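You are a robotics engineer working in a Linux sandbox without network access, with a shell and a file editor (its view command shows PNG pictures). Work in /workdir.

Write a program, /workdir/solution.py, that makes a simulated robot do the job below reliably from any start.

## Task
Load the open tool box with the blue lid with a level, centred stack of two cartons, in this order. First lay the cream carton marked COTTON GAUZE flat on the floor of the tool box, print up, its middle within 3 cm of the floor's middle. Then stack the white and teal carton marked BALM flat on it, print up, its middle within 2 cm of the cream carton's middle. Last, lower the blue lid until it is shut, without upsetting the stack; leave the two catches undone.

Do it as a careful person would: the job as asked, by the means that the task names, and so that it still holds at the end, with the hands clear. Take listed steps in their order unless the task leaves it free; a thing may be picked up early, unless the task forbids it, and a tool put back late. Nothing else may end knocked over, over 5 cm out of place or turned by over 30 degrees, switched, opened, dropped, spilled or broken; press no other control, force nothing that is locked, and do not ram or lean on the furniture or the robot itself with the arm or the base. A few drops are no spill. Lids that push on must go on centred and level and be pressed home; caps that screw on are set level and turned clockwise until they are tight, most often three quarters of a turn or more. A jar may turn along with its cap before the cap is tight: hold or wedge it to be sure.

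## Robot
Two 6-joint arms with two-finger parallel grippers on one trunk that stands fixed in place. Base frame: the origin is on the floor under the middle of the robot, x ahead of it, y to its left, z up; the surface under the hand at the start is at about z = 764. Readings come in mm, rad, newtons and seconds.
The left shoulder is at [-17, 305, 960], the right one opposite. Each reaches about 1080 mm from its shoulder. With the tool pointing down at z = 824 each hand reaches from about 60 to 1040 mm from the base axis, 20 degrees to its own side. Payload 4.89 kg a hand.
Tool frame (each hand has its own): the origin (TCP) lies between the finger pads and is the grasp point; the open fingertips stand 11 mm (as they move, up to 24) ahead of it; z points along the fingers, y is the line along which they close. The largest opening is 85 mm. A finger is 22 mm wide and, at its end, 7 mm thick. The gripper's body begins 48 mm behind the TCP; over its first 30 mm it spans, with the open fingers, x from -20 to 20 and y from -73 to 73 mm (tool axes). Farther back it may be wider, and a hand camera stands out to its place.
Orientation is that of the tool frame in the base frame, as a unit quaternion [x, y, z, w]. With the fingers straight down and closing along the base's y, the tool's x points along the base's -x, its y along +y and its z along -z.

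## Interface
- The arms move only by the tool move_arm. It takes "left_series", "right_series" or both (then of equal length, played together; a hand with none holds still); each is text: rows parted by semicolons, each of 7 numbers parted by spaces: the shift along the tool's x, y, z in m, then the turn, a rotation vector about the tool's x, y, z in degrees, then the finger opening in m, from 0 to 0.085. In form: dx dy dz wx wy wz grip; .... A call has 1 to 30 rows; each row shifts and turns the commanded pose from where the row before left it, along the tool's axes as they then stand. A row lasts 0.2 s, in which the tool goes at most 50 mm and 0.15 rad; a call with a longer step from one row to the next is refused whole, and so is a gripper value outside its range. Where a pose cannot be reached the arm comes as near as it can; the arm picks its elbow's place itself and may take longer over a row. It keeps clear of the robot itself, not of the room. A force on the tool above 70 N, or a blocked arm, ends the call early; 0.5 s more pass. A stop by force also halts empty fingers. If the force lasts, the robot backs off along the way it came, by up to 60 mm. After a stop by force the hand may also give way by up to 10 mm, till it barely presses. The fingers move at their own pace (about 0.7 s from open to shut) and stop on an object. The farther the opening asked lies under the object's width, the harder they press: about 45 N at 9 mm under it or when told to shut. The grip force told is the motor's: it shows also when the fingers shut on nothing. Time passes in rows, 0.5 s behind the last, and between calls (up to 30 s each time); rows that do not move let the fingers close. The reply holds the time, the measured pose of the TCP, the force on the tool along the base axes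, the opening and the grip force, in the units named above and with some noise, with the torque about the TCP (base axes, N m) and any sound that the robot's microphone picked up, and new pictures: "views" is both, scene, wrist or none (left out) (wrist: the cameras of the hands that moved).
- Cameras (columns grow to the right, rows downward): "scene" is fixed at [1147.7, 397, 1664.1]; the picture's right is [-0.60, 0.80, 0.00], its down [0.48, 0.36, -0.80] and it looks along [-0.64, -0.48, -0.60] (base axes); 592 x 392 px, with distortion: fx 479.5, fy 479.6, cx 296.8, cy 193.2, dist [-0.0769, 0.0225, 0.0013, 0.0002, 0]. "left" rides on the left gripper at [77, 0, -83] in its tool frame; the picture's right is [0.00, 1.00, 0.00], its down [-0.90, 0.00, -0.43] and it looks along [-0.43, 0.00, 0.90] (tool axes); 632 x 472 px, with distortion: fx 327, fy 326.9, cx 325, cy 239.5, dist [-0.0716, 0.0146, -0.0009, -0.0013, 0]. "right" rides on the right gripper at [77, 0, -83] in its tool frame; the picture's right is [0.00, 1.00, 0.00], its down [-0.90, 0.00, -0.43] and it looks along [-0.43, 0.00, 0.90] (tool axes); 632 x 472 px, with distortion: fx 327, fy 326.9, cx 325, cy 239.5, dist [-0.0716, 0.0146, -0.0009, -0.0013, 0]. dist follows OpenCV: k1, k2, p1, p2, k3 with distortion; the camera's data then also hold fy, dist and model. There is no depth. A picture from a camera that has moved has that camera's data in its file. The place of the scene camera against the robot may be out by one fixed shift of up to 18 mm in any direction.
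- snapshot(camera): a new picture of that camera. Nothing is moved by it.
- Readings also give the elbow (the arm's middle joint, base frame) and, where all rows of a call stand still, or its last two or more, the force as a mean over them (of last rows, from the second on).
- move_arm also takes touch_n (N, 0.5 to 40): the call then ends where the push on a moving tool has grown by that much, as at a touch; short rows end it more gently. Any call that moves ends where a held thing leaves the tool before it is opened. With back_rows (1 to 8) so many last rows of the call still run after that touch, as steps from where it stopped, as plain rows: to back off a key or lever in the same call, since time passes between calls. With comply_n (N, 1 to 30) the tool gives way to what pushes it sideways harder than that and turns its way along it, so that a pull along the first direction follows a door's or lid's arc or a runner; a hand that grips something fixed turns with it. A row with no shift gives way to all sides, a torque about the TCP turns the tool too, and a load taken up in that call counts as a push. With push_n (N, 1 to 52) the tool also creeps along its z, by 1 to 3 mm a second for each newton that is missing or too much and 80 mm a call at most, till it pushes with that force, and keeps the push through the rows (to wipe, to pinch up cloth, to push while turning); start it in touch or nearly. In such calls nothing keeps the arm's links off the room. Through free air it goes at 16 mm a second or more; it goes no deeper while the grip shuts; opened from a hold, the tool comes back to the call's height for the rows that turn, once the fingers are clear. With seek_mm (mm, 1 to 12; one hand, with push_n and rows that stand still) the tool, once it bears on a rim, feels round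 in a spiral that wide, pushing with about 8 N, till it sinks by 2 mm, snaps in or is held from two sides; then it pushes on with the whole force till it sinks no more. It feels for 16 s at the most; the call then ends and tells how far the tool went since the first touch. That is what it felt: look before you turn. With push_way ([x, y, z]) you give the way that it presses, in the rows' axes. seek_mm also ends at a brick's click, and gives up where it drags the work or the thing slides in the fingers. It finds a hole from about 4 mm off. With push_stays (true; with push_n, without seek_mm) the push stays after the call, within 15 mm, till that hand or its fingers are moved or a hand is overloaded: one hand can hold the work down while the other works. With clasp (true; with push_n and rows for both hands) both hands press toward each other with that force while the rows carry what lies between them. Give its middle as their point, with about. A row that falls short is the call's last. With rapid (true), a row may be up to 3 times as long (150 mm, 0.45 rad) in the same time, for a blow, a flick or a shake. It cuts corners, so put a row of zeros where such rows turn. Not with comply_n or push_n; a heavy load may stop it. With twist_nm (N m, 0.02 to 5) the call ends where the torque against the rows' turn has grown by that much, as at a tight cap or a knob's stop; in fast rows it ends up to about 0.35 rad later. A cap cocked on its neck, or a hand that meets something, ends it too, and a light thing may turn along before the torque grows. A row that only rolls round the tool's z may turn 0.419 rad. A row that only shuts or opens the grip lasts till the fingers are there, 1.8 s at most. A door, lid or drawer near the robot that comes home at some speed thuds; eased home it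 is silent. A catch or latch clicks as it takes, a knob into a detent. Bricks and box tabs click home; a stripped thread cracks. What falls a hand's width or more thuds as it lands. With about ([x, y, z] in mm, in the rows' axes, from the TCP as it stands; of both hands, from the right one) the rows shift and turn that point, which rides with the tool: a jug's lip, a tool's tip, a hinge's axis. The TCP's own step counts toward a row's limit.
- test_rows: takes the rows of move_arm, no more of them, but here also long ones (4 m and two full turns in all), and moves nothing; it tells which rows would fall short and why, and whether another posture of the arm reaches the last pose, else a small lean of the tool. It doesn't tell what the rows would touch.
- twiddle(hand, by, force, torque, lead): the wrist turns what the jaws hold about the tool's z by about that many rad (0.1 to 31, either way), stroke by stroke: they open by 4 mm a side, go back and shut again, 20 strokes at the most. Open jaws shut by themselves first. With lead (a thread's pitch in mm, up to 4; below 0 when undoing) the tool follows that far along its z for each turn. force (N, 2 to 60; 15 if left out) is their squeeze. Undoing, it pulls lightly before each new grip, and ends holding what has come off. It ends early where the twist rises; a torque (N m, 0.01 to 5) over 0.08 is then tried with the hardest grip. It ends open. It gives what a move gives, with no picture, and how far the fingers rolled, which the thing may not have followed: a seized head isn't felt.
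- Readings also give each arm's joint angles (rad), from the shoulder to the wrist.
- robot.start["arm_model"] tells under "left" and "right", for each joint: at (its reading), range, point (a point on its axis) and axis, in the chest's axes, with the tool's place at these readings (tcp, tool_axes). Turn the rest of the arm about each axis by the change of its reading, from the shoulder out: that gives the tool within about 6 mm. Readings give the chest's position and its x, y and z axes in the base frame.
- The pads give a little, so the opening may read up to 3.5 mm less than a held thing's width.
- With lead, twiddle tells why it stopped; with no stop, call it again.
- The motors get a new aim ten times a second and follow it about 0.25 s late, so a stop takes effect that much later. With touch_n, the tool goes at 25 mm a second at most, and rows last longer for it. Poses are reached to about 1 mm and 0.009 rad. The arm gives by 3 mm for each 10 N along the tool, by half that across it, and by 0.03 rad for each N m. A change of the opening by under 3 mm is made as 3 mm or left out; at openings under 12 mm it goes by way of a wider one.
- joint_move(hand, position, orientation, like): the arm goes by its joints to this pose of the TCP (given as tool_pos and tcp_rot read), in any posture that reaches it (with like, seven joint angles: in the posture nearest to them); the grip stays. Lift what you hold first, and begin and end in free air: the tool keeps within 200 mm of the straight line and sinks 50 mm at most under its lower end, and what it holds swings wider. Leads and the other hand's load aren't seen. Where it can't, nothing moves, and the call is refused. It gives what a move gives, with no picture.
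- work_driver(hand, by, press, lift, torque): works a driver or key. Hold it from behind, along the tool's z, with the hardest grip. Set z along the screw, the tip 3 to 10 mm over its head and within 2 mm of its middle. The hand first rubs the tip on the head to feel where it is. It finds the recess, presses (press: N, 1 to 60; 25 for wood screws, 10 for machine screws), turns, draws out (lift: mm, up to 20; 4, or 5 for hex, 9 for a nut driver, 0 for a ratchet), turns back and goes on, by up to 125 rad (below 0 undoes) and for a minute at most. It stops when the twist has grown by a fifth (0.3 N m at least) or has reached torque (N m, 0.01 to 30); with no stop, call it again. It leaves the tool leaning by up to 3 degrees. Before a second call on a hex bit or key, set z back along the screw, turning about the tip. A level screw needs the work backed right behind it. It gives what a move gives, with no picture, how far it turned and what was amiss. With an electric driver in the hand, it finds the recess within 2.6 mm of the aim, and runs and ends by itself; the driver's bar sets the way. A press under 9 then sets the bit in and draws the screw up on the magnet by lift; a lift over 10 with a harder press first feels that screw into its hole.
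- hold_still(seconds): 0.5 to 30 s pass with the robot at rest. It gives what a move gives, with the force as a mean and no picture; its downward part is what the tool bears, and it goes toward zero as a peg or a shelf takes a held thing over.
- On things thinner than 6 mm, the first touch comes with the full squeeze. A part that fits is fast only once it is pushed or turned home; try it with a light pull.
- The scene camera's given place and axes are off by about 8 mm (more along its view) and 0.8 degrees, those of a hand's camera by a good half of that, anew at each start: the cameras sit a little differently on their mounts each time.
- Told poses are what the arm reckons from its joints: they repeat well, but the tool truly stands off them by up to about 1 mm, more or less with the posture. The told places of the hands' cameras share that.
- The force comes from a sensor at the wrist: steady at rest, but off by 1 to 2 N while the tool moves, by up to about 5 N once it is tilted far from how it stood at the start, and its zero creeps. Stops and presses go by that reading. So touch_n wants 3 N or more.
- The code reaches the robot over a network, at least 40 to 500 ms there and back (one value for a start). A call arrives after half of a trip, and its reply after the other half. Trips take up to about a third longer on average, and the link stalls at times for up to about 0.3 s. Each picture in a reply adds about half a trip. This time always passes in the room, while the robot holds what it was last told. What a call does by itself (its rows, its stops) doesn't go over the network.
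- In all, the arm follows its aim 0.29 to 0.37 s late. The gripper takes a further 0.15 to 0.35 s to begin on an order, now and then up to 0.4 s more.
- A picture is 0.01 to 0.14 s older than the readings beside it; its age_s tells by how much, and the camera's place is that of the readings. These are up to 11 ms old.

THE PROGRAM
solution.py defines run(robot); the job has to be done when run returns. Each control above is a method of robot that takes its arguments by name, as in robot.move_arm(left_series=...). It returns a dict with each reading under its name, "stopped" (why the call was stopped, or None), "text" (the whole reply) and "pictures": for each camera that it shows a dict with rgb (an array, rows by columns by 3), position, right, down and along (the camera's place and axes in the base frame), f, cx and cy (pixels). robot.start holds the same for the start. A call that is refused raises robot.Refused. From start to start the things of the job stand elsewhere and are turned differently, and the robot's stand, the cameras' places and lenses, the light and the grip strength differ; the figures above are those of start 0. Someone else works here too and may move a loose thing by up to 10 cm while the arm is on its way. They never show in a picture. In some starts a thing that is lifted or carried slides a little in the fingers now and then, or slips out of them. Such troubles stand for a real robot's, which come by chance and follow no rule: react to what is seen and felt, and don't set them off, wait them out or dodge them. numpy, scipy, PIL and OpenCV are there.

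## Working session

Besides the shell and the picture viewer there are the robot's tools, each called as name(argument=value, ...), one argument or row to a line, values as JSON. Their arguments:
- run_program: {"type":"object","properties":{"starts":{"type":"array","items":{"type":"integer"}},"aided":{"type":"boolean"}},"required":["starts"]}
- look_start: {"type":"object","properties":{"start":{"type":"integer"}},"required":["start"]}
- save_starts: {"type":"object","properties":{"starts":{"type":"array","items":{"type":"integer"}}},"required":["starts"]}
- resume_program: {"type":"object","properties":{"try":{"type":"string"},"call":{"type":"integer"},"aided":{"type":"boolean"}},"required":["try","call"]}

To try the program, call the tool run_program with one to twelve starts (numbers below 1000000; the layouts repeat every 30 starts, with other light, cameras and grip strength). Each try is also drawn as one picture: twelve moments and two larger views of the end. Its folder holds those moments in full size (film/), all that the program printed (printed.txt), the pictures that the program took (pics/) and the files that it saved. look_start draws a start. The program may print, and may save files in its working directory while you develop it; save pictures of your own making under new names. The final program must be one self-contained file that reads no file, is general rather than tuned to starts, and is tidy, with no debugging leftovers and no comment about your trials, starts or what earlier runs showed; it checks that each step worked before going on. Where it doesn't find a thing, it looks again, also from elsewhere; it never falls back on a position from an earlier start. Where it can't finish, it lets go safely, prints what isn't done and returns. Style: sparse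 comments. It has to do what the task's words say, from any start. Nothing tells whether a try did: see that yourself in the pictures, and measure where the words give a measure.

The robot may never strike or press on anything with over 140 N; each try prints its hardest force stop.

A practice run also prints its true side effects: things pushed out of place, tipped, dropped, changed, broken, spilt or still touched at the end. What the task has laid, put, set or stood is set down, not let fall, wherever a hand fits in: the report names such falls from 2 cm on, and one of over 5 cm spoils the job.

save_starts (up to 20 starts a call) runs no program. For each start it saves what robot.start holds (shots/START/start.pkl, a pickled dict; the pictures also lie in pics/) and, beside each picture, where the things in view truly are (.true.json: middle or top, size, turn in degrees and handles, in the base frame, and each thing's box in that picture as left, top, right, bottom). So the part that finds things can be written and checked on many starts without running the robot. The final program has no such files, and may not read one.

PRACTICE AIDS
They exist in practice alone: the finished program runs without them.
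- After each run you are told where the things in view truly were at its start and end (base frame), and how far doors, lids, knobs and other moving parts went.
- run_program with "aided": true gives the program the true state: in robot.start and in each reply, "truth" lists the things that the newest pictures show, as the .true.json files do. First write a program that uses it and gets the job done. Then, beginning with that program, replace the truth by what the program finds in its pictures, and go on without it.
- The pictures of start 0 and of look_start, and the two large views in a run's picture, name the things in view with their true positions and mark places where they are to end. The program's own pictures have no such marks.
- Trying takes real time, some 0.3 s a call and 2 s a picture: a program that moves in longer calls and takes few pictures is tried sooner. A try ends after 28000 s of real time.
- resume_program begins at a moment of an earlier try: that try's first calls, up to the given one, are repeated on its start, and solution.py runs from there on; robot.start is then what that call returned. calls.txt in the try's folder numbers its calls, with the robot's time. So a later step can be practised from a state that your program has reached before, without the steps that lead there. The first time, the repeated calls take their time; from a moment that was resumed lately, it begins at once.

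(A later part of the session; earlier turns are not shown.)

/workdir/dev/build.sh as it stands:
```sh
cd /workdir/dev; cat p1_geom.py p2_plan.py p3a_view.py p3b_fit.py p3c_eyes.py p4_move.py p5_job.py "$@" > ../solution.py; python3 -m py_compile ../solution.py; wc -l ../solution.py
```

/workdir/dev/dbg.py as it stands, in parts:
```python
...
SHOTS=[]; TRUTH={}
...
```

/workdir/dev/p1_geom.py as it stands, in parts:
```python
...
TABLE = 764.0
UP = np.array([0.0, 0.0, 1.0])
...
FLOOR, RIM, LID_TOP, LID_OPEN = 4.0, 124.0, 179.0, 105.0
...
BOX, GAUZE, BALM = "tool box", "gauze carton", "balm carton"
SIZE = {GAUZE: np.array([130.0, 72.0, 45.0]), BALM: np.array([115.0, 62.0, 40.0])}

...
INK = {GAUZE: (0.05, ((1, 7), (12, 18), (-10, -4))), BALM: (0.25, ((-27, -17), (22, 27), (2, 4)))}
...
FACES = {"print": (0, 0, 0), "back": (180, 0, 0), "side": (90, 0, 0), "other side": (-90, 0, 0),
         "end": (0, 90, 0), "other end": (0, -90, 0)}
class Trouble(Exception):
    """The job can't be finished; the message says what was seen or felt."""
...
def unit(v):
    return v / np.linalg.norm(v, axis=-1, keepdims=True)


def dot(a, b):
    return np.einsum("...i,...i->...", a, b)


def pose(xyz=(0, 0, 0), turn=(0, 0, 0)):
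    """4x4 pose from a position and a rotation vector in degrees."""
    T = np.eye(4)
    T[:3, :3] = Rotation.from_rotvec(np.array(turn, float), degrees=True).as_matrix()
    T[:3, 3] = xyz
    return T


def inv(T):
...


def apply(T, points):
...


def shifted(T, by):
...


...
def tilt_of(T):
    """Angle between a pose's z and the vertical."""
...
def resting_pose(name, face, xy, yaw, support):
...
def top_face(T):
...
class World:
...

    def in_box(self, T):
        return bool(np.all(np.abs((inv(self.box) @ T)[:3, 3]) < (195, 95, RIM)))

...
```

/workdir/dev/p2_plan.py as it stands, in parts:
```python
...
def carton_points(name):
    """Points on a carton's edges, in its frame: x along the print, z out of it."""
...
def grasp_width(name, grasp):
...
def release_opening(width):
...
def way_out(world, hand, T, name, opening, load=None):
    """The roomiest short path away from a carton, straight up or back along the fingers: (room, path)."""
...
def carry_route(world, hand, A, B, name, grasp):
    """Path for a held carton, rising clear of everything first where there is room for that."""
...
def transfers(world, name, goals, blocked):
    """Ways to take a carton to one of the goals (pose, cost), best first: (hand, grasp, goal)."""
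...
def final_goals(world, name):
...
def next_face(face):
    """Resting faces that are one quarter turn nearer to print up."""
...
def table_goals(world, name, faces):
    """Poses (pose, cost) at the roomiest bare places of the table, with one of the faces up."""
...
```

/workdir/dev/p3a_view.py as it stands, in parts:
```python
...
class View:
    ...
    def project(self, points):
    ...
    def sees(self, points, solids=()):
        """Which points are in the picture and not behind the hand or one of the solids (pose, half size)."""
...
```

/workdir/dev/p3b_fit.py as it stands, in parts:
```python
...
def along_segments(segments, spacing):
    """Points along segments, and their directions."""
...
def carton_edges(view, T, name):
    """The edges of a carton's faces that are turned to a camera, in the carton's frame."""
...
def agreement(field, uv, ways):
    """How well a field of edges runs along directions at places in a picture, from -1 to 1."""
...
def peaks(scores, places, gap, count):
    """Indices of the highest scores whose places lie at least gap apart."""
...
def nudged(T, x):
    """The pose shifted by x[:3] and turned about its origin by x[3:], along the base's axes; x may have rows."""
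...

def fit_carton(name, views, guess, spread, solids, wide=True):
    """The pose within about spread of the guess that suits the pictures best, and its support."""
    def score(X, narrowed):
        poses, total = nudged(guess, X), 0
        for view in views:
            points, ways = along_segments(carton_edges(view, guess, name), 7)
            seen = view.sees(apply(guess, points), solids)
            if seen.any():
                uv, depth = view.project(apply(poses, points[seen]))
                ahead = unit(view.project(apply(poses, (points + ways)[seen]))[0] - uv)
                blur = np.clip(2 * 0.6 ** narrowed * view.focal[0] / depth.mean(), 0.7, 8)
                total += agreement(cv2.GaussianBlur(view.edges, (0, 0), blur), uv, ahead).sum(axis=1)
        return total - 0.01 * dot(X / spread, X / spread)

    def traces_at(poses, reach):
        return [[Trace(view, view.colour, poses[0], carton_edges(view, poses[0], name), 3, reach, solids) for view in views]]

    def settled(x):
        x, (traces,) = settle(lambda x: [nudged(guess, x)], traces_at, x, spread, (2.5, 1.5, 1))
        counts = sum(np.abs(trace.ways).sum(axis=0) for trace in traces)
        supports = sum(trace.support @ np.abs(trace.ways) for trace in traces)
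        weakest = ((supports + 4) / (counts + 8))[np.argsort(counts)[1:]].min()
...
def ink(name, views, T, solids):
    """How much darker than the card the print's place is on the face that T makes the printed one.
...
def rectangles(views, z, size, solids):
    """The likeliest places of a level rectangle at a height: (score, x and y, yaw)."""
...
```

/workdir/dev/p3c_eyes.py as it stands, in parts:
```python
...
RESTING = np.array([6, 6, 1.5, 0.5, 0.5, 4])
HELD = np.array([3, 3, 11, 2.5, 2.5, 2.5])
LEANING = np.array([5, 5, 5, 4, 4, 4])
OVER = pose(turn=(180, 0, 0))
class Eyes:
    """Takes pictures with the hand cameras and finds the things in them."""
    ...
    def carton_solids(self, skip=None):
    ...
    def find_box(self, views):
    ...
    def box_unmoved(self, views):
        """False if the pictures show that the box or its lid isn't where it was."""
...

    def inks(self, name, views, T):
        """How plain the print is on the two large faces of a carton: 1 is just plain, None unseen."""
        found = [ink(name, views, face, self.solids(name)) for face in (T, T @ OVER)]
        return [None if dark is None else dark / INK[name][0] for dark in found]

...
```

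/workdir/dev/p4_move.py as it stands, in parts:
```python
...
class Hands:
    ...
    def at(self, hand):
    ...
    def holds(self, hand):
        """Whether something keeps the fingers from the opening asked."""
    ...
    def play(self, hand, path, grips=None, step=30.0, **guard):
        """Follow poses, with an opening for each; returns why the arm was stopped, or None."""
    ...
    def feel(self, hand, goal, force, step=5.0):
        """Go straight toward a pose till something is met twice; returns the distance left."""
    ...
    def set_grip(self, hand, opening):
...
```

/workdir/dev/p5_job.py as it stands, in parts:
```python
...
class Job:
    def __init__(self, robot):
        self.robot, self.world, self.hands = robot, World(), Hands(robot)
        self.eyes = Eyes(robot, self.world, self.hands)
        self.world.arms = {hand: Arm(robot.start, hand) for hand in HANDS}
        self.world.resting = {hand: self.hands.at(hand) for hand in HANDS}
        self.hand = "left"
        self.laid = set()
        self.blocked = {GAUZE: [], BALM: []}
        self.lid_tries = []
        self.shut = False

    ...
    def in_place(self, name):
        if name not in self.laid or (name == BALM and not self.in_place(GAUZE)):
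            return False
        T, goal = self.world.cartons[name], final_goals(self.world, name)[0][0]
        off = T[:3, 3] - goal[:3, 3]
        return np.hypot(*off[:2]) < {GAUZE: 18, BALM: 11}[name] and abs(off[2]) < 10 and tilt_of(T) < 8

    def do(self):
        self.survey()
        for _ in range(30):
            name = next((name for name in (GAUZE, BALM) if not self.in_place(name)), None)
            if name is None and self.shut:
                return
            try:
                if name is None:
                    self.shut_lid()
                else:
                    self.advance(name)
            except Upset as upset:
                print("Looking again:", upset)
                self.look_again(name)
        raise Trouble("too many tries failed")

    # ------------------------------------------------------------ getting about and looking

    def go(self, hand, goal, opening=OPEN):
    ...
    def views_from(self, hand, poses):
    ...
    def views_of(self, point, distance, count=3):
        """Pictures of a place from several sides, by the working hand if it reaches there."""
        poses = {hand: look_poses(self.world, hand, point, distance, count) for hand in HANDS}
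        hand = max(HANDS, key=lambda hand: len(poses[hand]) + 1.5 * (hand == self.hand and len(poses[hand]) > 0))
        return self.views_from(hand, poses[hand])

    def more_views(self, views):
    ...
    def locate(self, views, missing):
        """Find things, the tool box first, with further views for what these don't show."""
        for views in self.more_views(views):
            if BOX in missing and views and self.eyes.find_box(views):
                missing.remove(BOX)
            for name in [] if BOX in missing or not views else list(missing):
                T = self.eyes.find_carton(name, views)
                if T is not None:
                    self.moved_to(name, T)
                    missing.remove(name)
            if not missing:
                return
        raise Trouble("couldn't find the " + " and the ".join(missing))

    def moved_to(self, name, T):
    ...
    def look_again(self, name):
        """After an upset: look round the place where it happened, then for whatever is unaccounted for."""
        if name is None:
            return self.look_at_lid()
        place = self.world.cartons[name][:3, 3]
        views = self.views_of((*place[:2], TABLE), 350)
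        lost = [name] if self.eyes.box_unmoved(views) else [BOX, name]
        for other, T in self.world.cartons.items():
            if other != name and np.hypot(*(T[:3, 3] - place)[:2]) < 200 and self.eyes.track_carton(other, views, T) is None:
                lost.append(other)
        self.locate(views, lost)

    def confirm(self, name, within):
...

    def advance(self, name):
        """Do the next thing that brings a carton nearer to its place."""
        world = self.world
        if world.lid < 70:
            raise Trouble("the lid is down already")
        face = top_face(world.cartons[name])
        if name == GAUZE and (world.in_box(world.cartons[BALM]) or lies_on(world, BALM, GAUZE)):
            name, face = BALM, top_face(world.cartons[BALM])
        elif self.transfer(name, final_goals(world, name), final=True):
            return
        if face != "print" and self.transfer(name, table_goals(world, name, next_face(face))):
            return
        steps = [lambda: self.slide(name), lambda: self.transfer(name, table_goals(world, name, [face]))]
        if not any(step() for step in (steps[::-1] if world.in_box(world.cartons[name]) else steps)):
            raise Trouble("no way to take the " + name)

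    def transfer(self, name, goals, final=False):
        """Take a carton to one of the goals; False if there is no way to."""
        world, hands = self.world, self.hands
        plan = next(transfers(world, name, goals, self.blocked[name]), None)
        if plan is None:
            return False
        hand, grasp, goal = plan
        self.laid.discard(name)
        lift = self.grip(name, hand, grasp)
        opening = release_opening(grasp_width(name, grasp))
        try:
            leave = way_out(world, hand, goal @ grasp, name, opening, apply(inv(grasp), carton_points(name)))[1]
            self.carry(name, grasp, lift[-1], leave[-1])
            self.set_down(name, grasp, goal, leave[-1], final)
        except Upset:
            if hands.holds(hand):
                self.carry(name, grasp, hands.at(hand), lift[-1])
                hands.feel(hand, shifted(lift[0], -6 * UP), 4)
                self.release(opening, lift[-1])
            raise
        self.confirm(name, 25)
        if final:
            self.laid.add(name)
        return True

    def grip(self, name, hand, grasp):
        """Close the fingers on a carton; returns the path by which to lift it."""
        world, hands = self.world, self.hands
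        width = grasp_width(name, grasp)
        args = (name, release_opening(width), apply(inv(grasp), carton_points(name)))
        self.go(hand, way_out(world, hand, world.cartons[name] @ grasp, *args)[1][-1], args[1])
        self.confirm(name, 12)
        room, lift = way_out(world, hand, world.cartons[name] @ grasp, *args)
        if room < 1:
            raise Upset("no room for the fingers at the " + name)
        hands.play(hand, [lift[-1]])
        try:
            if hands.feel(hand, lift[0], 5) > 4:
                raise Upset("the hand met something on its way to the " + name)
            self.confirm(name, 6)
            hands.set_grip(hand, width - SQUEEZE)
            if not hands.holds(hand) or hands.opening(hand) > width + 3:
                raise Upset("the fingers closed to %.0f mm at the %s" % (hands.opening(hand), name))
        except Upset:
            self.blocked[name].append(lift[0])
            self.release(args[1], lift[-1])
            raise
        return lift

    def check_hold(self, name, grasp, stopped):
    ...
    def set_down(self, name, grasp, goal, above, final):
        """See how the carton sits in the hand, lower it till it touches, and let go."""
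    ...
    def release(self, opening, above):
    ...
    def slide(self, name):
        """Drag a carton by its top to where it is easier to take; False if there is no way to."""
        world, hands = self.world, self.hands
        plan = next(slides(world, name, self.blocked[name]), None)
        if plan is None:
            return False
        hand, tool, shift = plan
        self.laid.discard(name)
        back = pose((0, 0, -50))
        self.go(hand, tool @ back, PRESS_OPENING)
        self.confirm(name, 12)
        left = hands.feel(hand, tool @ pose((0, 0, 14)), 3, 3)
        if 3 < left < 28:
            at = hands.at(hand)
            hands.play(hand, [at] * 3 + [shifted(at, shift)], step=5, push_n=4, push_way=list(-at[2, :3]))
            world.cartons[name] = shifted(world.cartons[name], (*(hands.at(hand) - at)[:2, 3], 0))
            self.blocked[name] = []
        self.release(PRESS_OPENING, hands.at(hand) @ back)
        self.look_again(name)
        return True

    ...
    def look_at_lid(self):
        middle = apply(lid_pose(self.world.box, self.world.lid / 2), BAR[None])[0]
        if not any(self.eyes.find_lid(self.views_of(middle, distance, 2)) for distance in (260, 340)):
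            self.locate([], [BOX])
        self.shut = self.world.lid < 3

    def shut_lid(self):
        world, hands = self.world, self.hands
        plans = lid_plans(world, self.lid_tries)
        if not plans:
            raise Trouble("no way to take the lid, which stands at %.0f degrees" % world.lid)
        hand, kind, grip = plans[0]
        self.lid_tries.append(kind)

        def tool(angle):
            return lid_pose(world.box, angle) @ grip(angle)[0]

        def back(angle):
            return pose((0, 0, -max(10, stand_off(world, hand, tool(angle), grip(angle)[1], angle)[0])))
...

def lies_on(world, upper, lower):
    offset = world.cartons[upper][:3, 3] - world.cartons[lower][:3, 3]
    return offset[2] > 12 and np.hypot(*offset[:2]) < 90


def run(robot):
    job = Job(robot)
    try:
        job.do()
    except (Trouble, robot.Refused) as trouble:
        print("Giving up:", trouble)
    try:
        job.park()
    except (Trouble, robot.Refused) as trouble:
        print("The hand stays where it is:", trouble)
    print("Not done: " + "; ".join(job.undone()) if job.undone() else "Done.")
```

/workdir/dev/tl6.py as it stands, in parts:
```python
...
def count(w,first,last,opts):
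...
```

View /workdir/m.png

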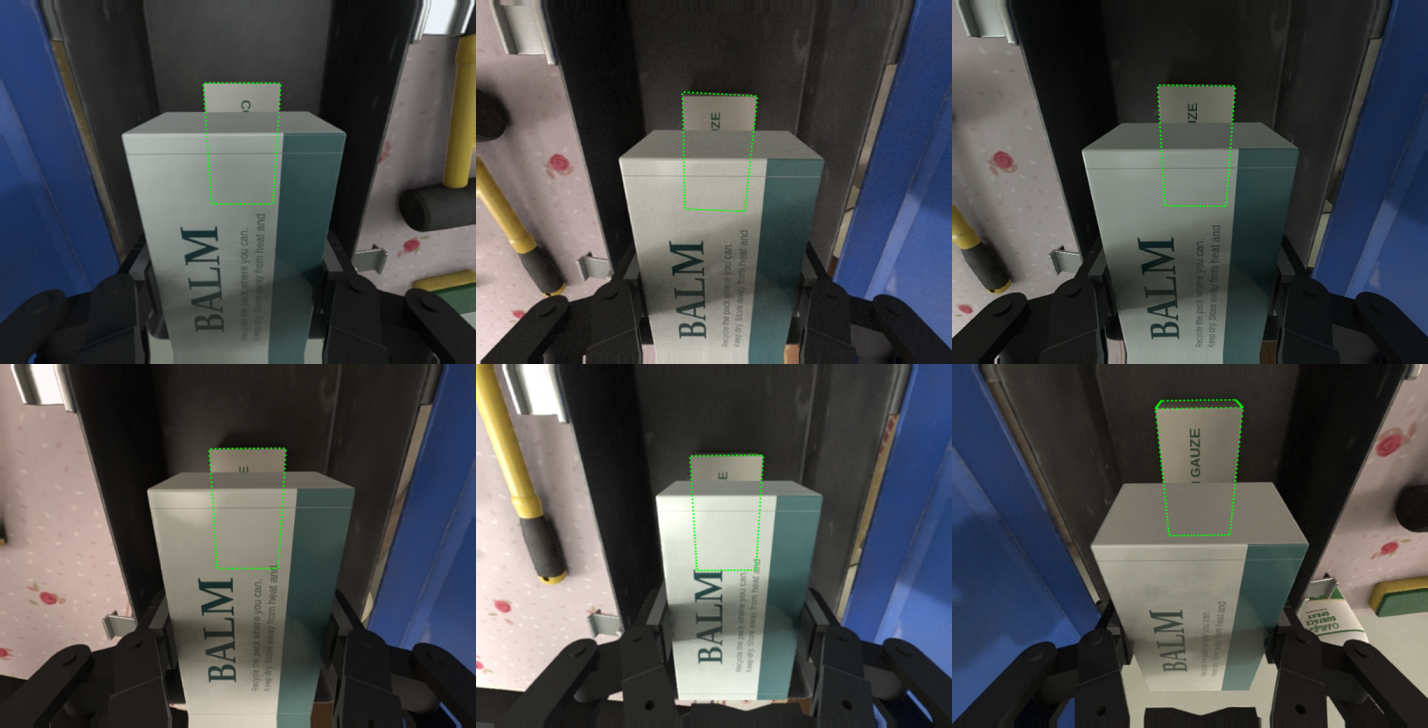

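```bash
cd /workdir/dev; cp -r /workdir/dev /tmp/dev_backup_1; python3 - <<'E'
import re
def sub(f,a,b):
    s=open(f).read(); assert s.count(a)==1,(f,a,s.count(a)); open(f,'w').write(s.replace(a,b))

# ---- fitting: shared edge score, leaning guesses
sub('p3b_fit.py','''def fit_carton(name, views, guess, spread, solids, wide=True):
    """The pose within about spread of the guess that suits the pictures best, and its support."""
    def score(X, narrowed):
        poses, total = nudged(guess, X), 0
        for view in views:
            points, ways = along_segments(carton_edges(view, guess, name), 7)
            seen = view.sees(apply(guess, points), solids)
            if seen.any():
                uv, depth = view.project(apply(poses, points[seen]))
                ahead = unit(view.project(apply(poses, (points + ways)[seen]))[0] - uv)
                blur = np.clip(2 * 0.6 ** narrowed * view.focal[0] / depth.mean(), 0.7, 8)
                total += agreement(cv2.GaussianBlur(view.edges, (0, 0), blur), uv, ahead).sum(axis=1)
        return total - 0.01 * dot(X / spread, X / spread)
''','''def edge_scores(name, views, guess, X, blur, solids):
    """For each row of X, how well the pictures' edges, blurred by so many mm, suit the nudged guess."""
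    poses, total = nudged(guess, X), np.zeros(len(X))
    for view in views:
        points, ways = along_segments(carton_edges(view, guess, name), 3.5 * max(blur, 2))
        seen = view.sees(apply(guess, points), solids)
        if seen.any():
            uv, depth = view.project(apply(poses, points[seen]))
            ahead = unit(view.project(apply(poses, (points + ways)[seen]))[0] - uv)
            field = cv2.GaussianBlur(view.edges, (0, 0), np.clip(blur * view.focal[0] / depth.mean(), 0.7, 8))
            total += agreement(field, uv, ahead).sum(axis=1)
    return total


def leaning_poses(name, views, near):
    """The likeliest poses round a place of a carton that leans with one edge on the table."""
    X = np.array([(x, y, 0, 0, 0, 0) for x, y in itertools.product(range(-160, 161, 8), repeat=2)], float)
    found = []
    for yaw, axis, tilt in itertools.product(range(0, 360, 10), np.eye(3)[:2], range(15, 80, 12)):
        T = pose(turn=(0, 0, yaw)) @ pose(turn=axis * tilt)
        T = shifted(T, (*near[:2], TABLE + FLOOR / 2 + np.abs(T[2, :3]) @ SIZE[name] / 2))
        scores = edge_scores(name, views, T, X, 3.5, ())
        found += [(scores[k], nudged(T, X[k])) for k in peaks(scores, X, 40, 3)]
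    scores, poses = map(np.array, zip(*found))
    return poses[list(peaks(scores, np.hstack([poses[:, :3, 3], 60 * poses[:, :3, 2]]), 20, 16))]


def fit_carton(name, views, guess, spread, solids, wide=True):
    """The pose within about spread of the guess that suits the pictures best, and its support."""
    def score(X, narrowed):
        return edge_scores(name, views, guess, X, 2 * 0.6 ** narrowed, solids) - 0.01 * dot(X / spread, X / spread)
''')

s=open('p3c_eyes.py').read()
s=s[:s.index('    def inks(self')]+'''    def print_side(self, name, views, T):
        """T, or T turned over if that puts the print where it is seen; and whether a large face was seen."""
        found = [ink(name, views, face, self.solids(name)) for face in (T, T @ OVER)]
        front, back = (INK[name][0] if dark is None else dark for dark in found)
        return T if front >= back else T @ OVER, found != [None, None]

    def track_carton(self, name, views, guess, held=False):
        """The pose of a carton that is still near a guess, or None."""
        spread = HELD if held else RESTING if np.abs(guess[2, :3]).max() > 0.998 else LEANING
        T, support = fit_carton(name, views, shifted(guess, -6 * held * UP), spread, self.solids(name))
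        return T if support > 0.62 else None

    def find_carton(self, name, views):
        """The pose of a carton that rests on the table, in the box or on the other carton, or None."""
        world, solids, found = self.world, self.solids(name), []
        levels = [TABLE] + [T[2, 3] + np.abs(T[2, :3]) @ half for T, half in self.carton_solids(name)]
        for level, face in itertools.product(levels, ("print", "side", "end")):
            size = np.abs(pose(turn=FACES[face])[:3, :3]) @ SIZE[name]
            for score, xy, yaw in rectangles(views, level + size[2], size[:2], solids):
                guess = resting_pose(name, face, xy, yaw, level)
                guess = shifted(guess, UP * FLOOR * (level == TABLE and world.in_box(guess)))
                T, support = fit_carton(name, views, guess, RESTING, solids, wide=False)
                T, seen = self.print_side(name, views, T)
                found.append(((score + support) / 2 - 0.08 * (not seen), T))
            if max(score for score, _ in found) > 0.74:
                break
        score, T = max(found, key=lambda item: item[0])
        return T if score > 0.66 else None

    def find_leaning(self, name, views):
        """The pose of a carton that leans on something near its last place, or None."""
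        guesses = leaning_poses(name, views, self.world.cartons[name][:3, 3])
        fits = [fit_carton(name, views, guess, LEANING, self.solids(name)) for guess in guesses]
        T, support = max(fits, key=lambda item: item[1])
        return self.print_side(name, views, T)[0] if support > 0.72 else None
'''
open('p3c_eyes.py','w').write(s)

f='p5_job.py'
sub(f,'''{GAUZE: 18, BALM: 11}[name]''','''{GAUZE: 13, BALM: 11}[name]''')
sub(f,'''                T = self.eyes.find_carton(name, views)
                if T is not None:''','''                T = self.eyes.find_carton(name, views)
                if T is None and name in self.world.cartons:
                    T = self.eyes.find_leaning(name, views)
                if T is not None:''')
sub(f,'''        """After an upset: look round the place where it happened, then for whatever is unaccounted for."""
        if name is None:
            return self.look_at_lid()
        place = self.world.cartons[name][:3, 3]
        views = self.views_of((*place[:2], TABLE), 350)
        lost = [name] if self.eyes.box_unmoved(views) else [BOX, name]
        for other, T in self.world.cartons.items():
            if other != name and np.hypot(*(T[:3, 3] - place)[:2]) < 200 and self.eyes.track_carton(other, views, T) is None:
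                lost.append(other)
        self.locate(views, lost)
''','''        """Find a carton anew from several sides, and check on the box and on the other carton if it is near."""
        views, other = self.views_of((*self.world.cartons[name][:2, 3], TABLE), 350), OTHER[name]
        self.locate(views, [name] if self.eyes.box_unmoved(views) else [BOX, name])
        if self.world.cartons_apart() < 200:
            T = self.eyes.track_carton(other, views, self.world.cartons[other])
            if T is None:
                self.locate(views, [other])
            else:
                self.moved_to(other, T)
''')
s=open(f).read()
a=s.index('    def advance(self, name):'); b=s.index('    def grip(self, name, hand, grasp):')
s=s[:a]+'''    def advance(self, name):
        """Do the next thing that brings a carton nearer to its place."""
        world = self.world
        if world.lid < 70:
            raise Trouble("the lid is down already")
        on_top = world.cartons_apart() < 90 and world.cartons[BALM][2, 3] > world.cartons[GAUZE][2, 3] + 12
        if name == GAUZE and (on_top or world.in_box(world.cartons[BALM])):
            name = BALM
        elif self.transfer(name, final_goals(world, name), final=True):
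            return
        face = top_face(world.cartons[name])
        if face != "print" and self.transfer(name, table_goals(world, name, next_face(face))):
            return
        if not (self.shift(name) or (world.cartons_apart() < 200 and self.shift(OTHER[name]))):
            raise Trouble("no way to take the " + name)

    def shift(self, name):
        """Slide or carry a carton to where there is more room; False if there is no way to."""
        carton = self.world.cartons[name]
        steps = [lambda: self.slide(name), lambda: self.transfer(name, table_goals(self.world, name, [top_face(carton)]))]
        return any(step() for step in (steps[::-1] if self.world.in_box(carton) else steps))

    def transfer(self, name, goals, final=False):
        """Take a carton to one of the goals; False if there is no way to."""
        world, hands = self.world, self.hands
        plan = next(transfers(world, name, goals, self.blocked[name]), None)
        if plan is None:
            return False
        hand, grasp, goal = plan
        self.take_up(name)
        lift = self.grip(name, hand, grasp)
        opening = release_opening(grasp_width(name, grasp))
        try:
            leave = way_out(world, hand, goal @ grasp, name, opening, apply(inv(grasp), carton_points(name)))[1]
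            self.carry(name, grasp, lift[-1], leave[-1])
            self.set_down(name, grasp, goal, leave[-1], final)
        finally:
            if hands.holds(hand):
                self.put_back(name, grasp, lift)
        if final:
            self.laid.add(name)
        self.look_again(name)
        return True

    def take_up(self, name):
        self.carton = name
        self.laid.discard(name)

    def put_back(self, name, grasp, lift):
        """Set a held carton down where it was taken, or else on whatever is below it."""
        hands, hand = self.hands, self.hand
        path = carry_route(self.world, hand, hands.at(hand), lift[-1], name, grasp)
        back = path is not None and not hands.play(hand, path, step=25)
        above = hands.at(hand)
        hands.feel(hand, shifted(lift[0], -6 * UP) if back else shifted(above, UP * (TABLE - above[2, 3])), 4)
        self.world.cartons[name] = hands.at(hand) @ inv(grasp)
        self.release(release_opening(grasp_width(name, grasp)), above)

'''+s[b:]
s=s.replace('''        hand, tool, shift = plan
        self.laid.discard(name)
''','''        hand, tool, shift = plan
        self.take_up(name)
''')
s=s.replace('''                print("Looking again:", upset)
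                self.look_again(name)
''','''                print("Looking again:", upset)
                if name is None:
                    self.look_at_lid()
                else:
                    self.look_again(self.carton)
''')
s=s.replace('''        self.hand = "left"
''','''        self.hand, self.carton = "left", GAUZE
''')
a=s.index('def lies_on'); b=s.index('def run(robot)')
s=s[:a]+s[b:]
s=s.replace('''        if not plans:
            raise Trouble("no way to take the lid, which stands at %.0f degrees" % world.lid)''','''        if not plans or len(self.lid_tries) >= 5:
            raise Trouble("found no way to lower the lid, which stands at %.0f degrees" % world.lid)''')
open(f,'w').write(s)
sub('p1_geom.py','''SIZE = {GAUZE''','''OTHER = {GAUZE: BALM, BALM: GAUZE}
SIZE = {GAUZE''')
sub('p1_geom.py','''    def in_box(self, T):''','''    def cartons_apart(self):
        return np.hypot(*(self.cartons[GAUZE] - self.cartons[BALM])[:2, 3])

    def in_box(self, T):''')
E
cat > drop.py <<'E'
_carry=Job.carry; DROPS=[np.random.choice([GAUZE,BALM,BALM,BALM])]
def carry(self,name,grasp,first,goal):
    if DROPS and DROPS[0]==name:
        DROPS.pop()
        path=carry_route(self.world,self.hand,first,goal,name,grasp)
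        c=(inv(self.world.box)@path@inv(grasp))[:,:3,3]
        ks=np.flatnonzero((np.abs(c[:,0])<230)&(np.abs(c[:,1])<140)&(np.hypot(c[:,0],c[:,1]*2)>55)); k=np.random.choice(ks)
        self.hands.play(self.hand,[first,*path[:k+1]],step=25); self.hands.set_grip(self.hand,85)
        print('DROP',name[:4],c[k].round())
        return self.check_hold(name,grasp,None)
    return _carry(self,name,grasp,first,goal)
Job.carry=carry
def shut(self): self.shut=True
Job.shut_lid=shut
E
cat >> dbg.py <<'E'
_lean=Eyes.find_leaning
def lean(s,n,v):
    T=_lean(s,n,v)
    print('#%d lean'%len(SHOTS),n[:4],None if T is None else (T[:3,3].round(),top_face(T),round(tilt_of(T))))
    return T
Eyes.find_leaning=lean
_tr=Job.transfer
def tr(s,n,g,final=False):
    r=_tr(s,n,g,final)
    if r: print('moved',n[:4],'final' if final else '')
    return r
Job.transfer=tr
E
sh build.sh dbg.py drop.py; cd ..; timeout 900 python3 dev/tl4.py | tail -40
```

```text
1632 ../solution.py
0 20 3 ('r', 'fork', [0, (0, 0), 0]) 0.9
1 7 1 ('l', 'fork', [-15, (-20, -42), 180]) 0.7
2 8 2 ('l', 'fork', [-15, (0, -42), 180]) 0.7
3 17 4 ('l', 'fork', [0, (0, -22), 0]) 0.8
4 49 1 ('r', 'fork', [0, (0, 0), 0]) 1.1
5 0 3 ('l', 'bar', [-0.26, 0.25, -0.93]) 0.6
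6 14 5 ('l', 'fork', [0, (0, -22), 0]) 0.8
7 13 4 ('l', 'fork', [0, (-20, -42), 180]) 0.7
8 11 2 ('l', 'fork', [0, (-20, -42), 180]) 0.6
9 18 3 ('r', 'fork', [0, (-20, 0), 0]) 0.7
10 25 0 ('r', 'fork', [-15, (0, 42), 0]) 0.7
11 11 2 ('l', 'fork', [0, (-20, -42), 180]) 0.6
12 37 0 ('r', 'fork', [0, (0, 0), 0]) 1.0
13 6 2 ('r', 'fork', [0, (-20, 0), 0]) 0.6
14 28 0 ('r', 'fork', [0, (0, 0), 0]) 0.9
15 28 0 ('l', 'fork', [0, (0, -42), 180]) 0.9
16 6 0 ('r', 'fork', [0, (-20, 0), 0]) 0.6
17 25 5 ('l', 'fork', [-15, (0, -22), 0]) 0.9
18 0 2 ('r', 'bar', [-0.67, 0.19, -0.72]) 0.4
19 5 0 ('l', 'fork', [0, (-20, -22), 0]) 0.7
20 32 2 ('r', 'fork', [0, (0, 0), 0]) 1.2
21 40 0 ('r', 'fork', [0, (0, 42), 0]) 0.9
22 18 0 ('r', 'fork', [0, (0, 0), 0]) 0.8
23 27 4 ('l', 'fork', [-15, (0, -22), 0]) 0.9
24 8 2 ('l', 'fork', [-15, (0, -42), 180]) 0.7
25 11 2 ('l', 'fork', [0, (-20, -42), 180]) 0.7
26 13 0 ('r', 'fork', [-15, (0, -42), 180]) 0.9
27 0 2 ('r', 'bar', [-0.67, 0.19, -0.72]) 0.3
28 18 0 ('r', 'fork', [0, (0, 0), 0]) 0.9
29 22 2 ('r', 'fork', [0, (-20, 0), 180]) 0.9
```

```bash
cd /workdir/dev; python3 - <<'E'
def sub(f,a,b):
    s=open(f).read(); assert s.count(a)==1,(f,a,s.count(a)); open(f,'w').write(s.replace(a,b))
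f='p5_job.py'
sub(f,"        return self.views_from(hand, poses[hand])\n","        return self.views_from(hand, poses[hand]) or [self.eyes.view(self.hand)]\n")
sub(f,"if BOX in missing and views and self.eyes.find_box(views):","if BOX in missing and self.eyes.find_box(views):")
sub(f,"[] if BOX in missing or not views else list(missing)","[] if BOX in missing else list(missing)")
sub(f,"self.locate([], [BOX])","self.locate(self.views_of(middle, 430), [BOX])")
E
sh build.sh dbg.py drop.py
```

```text
1632 ../solution.py
```

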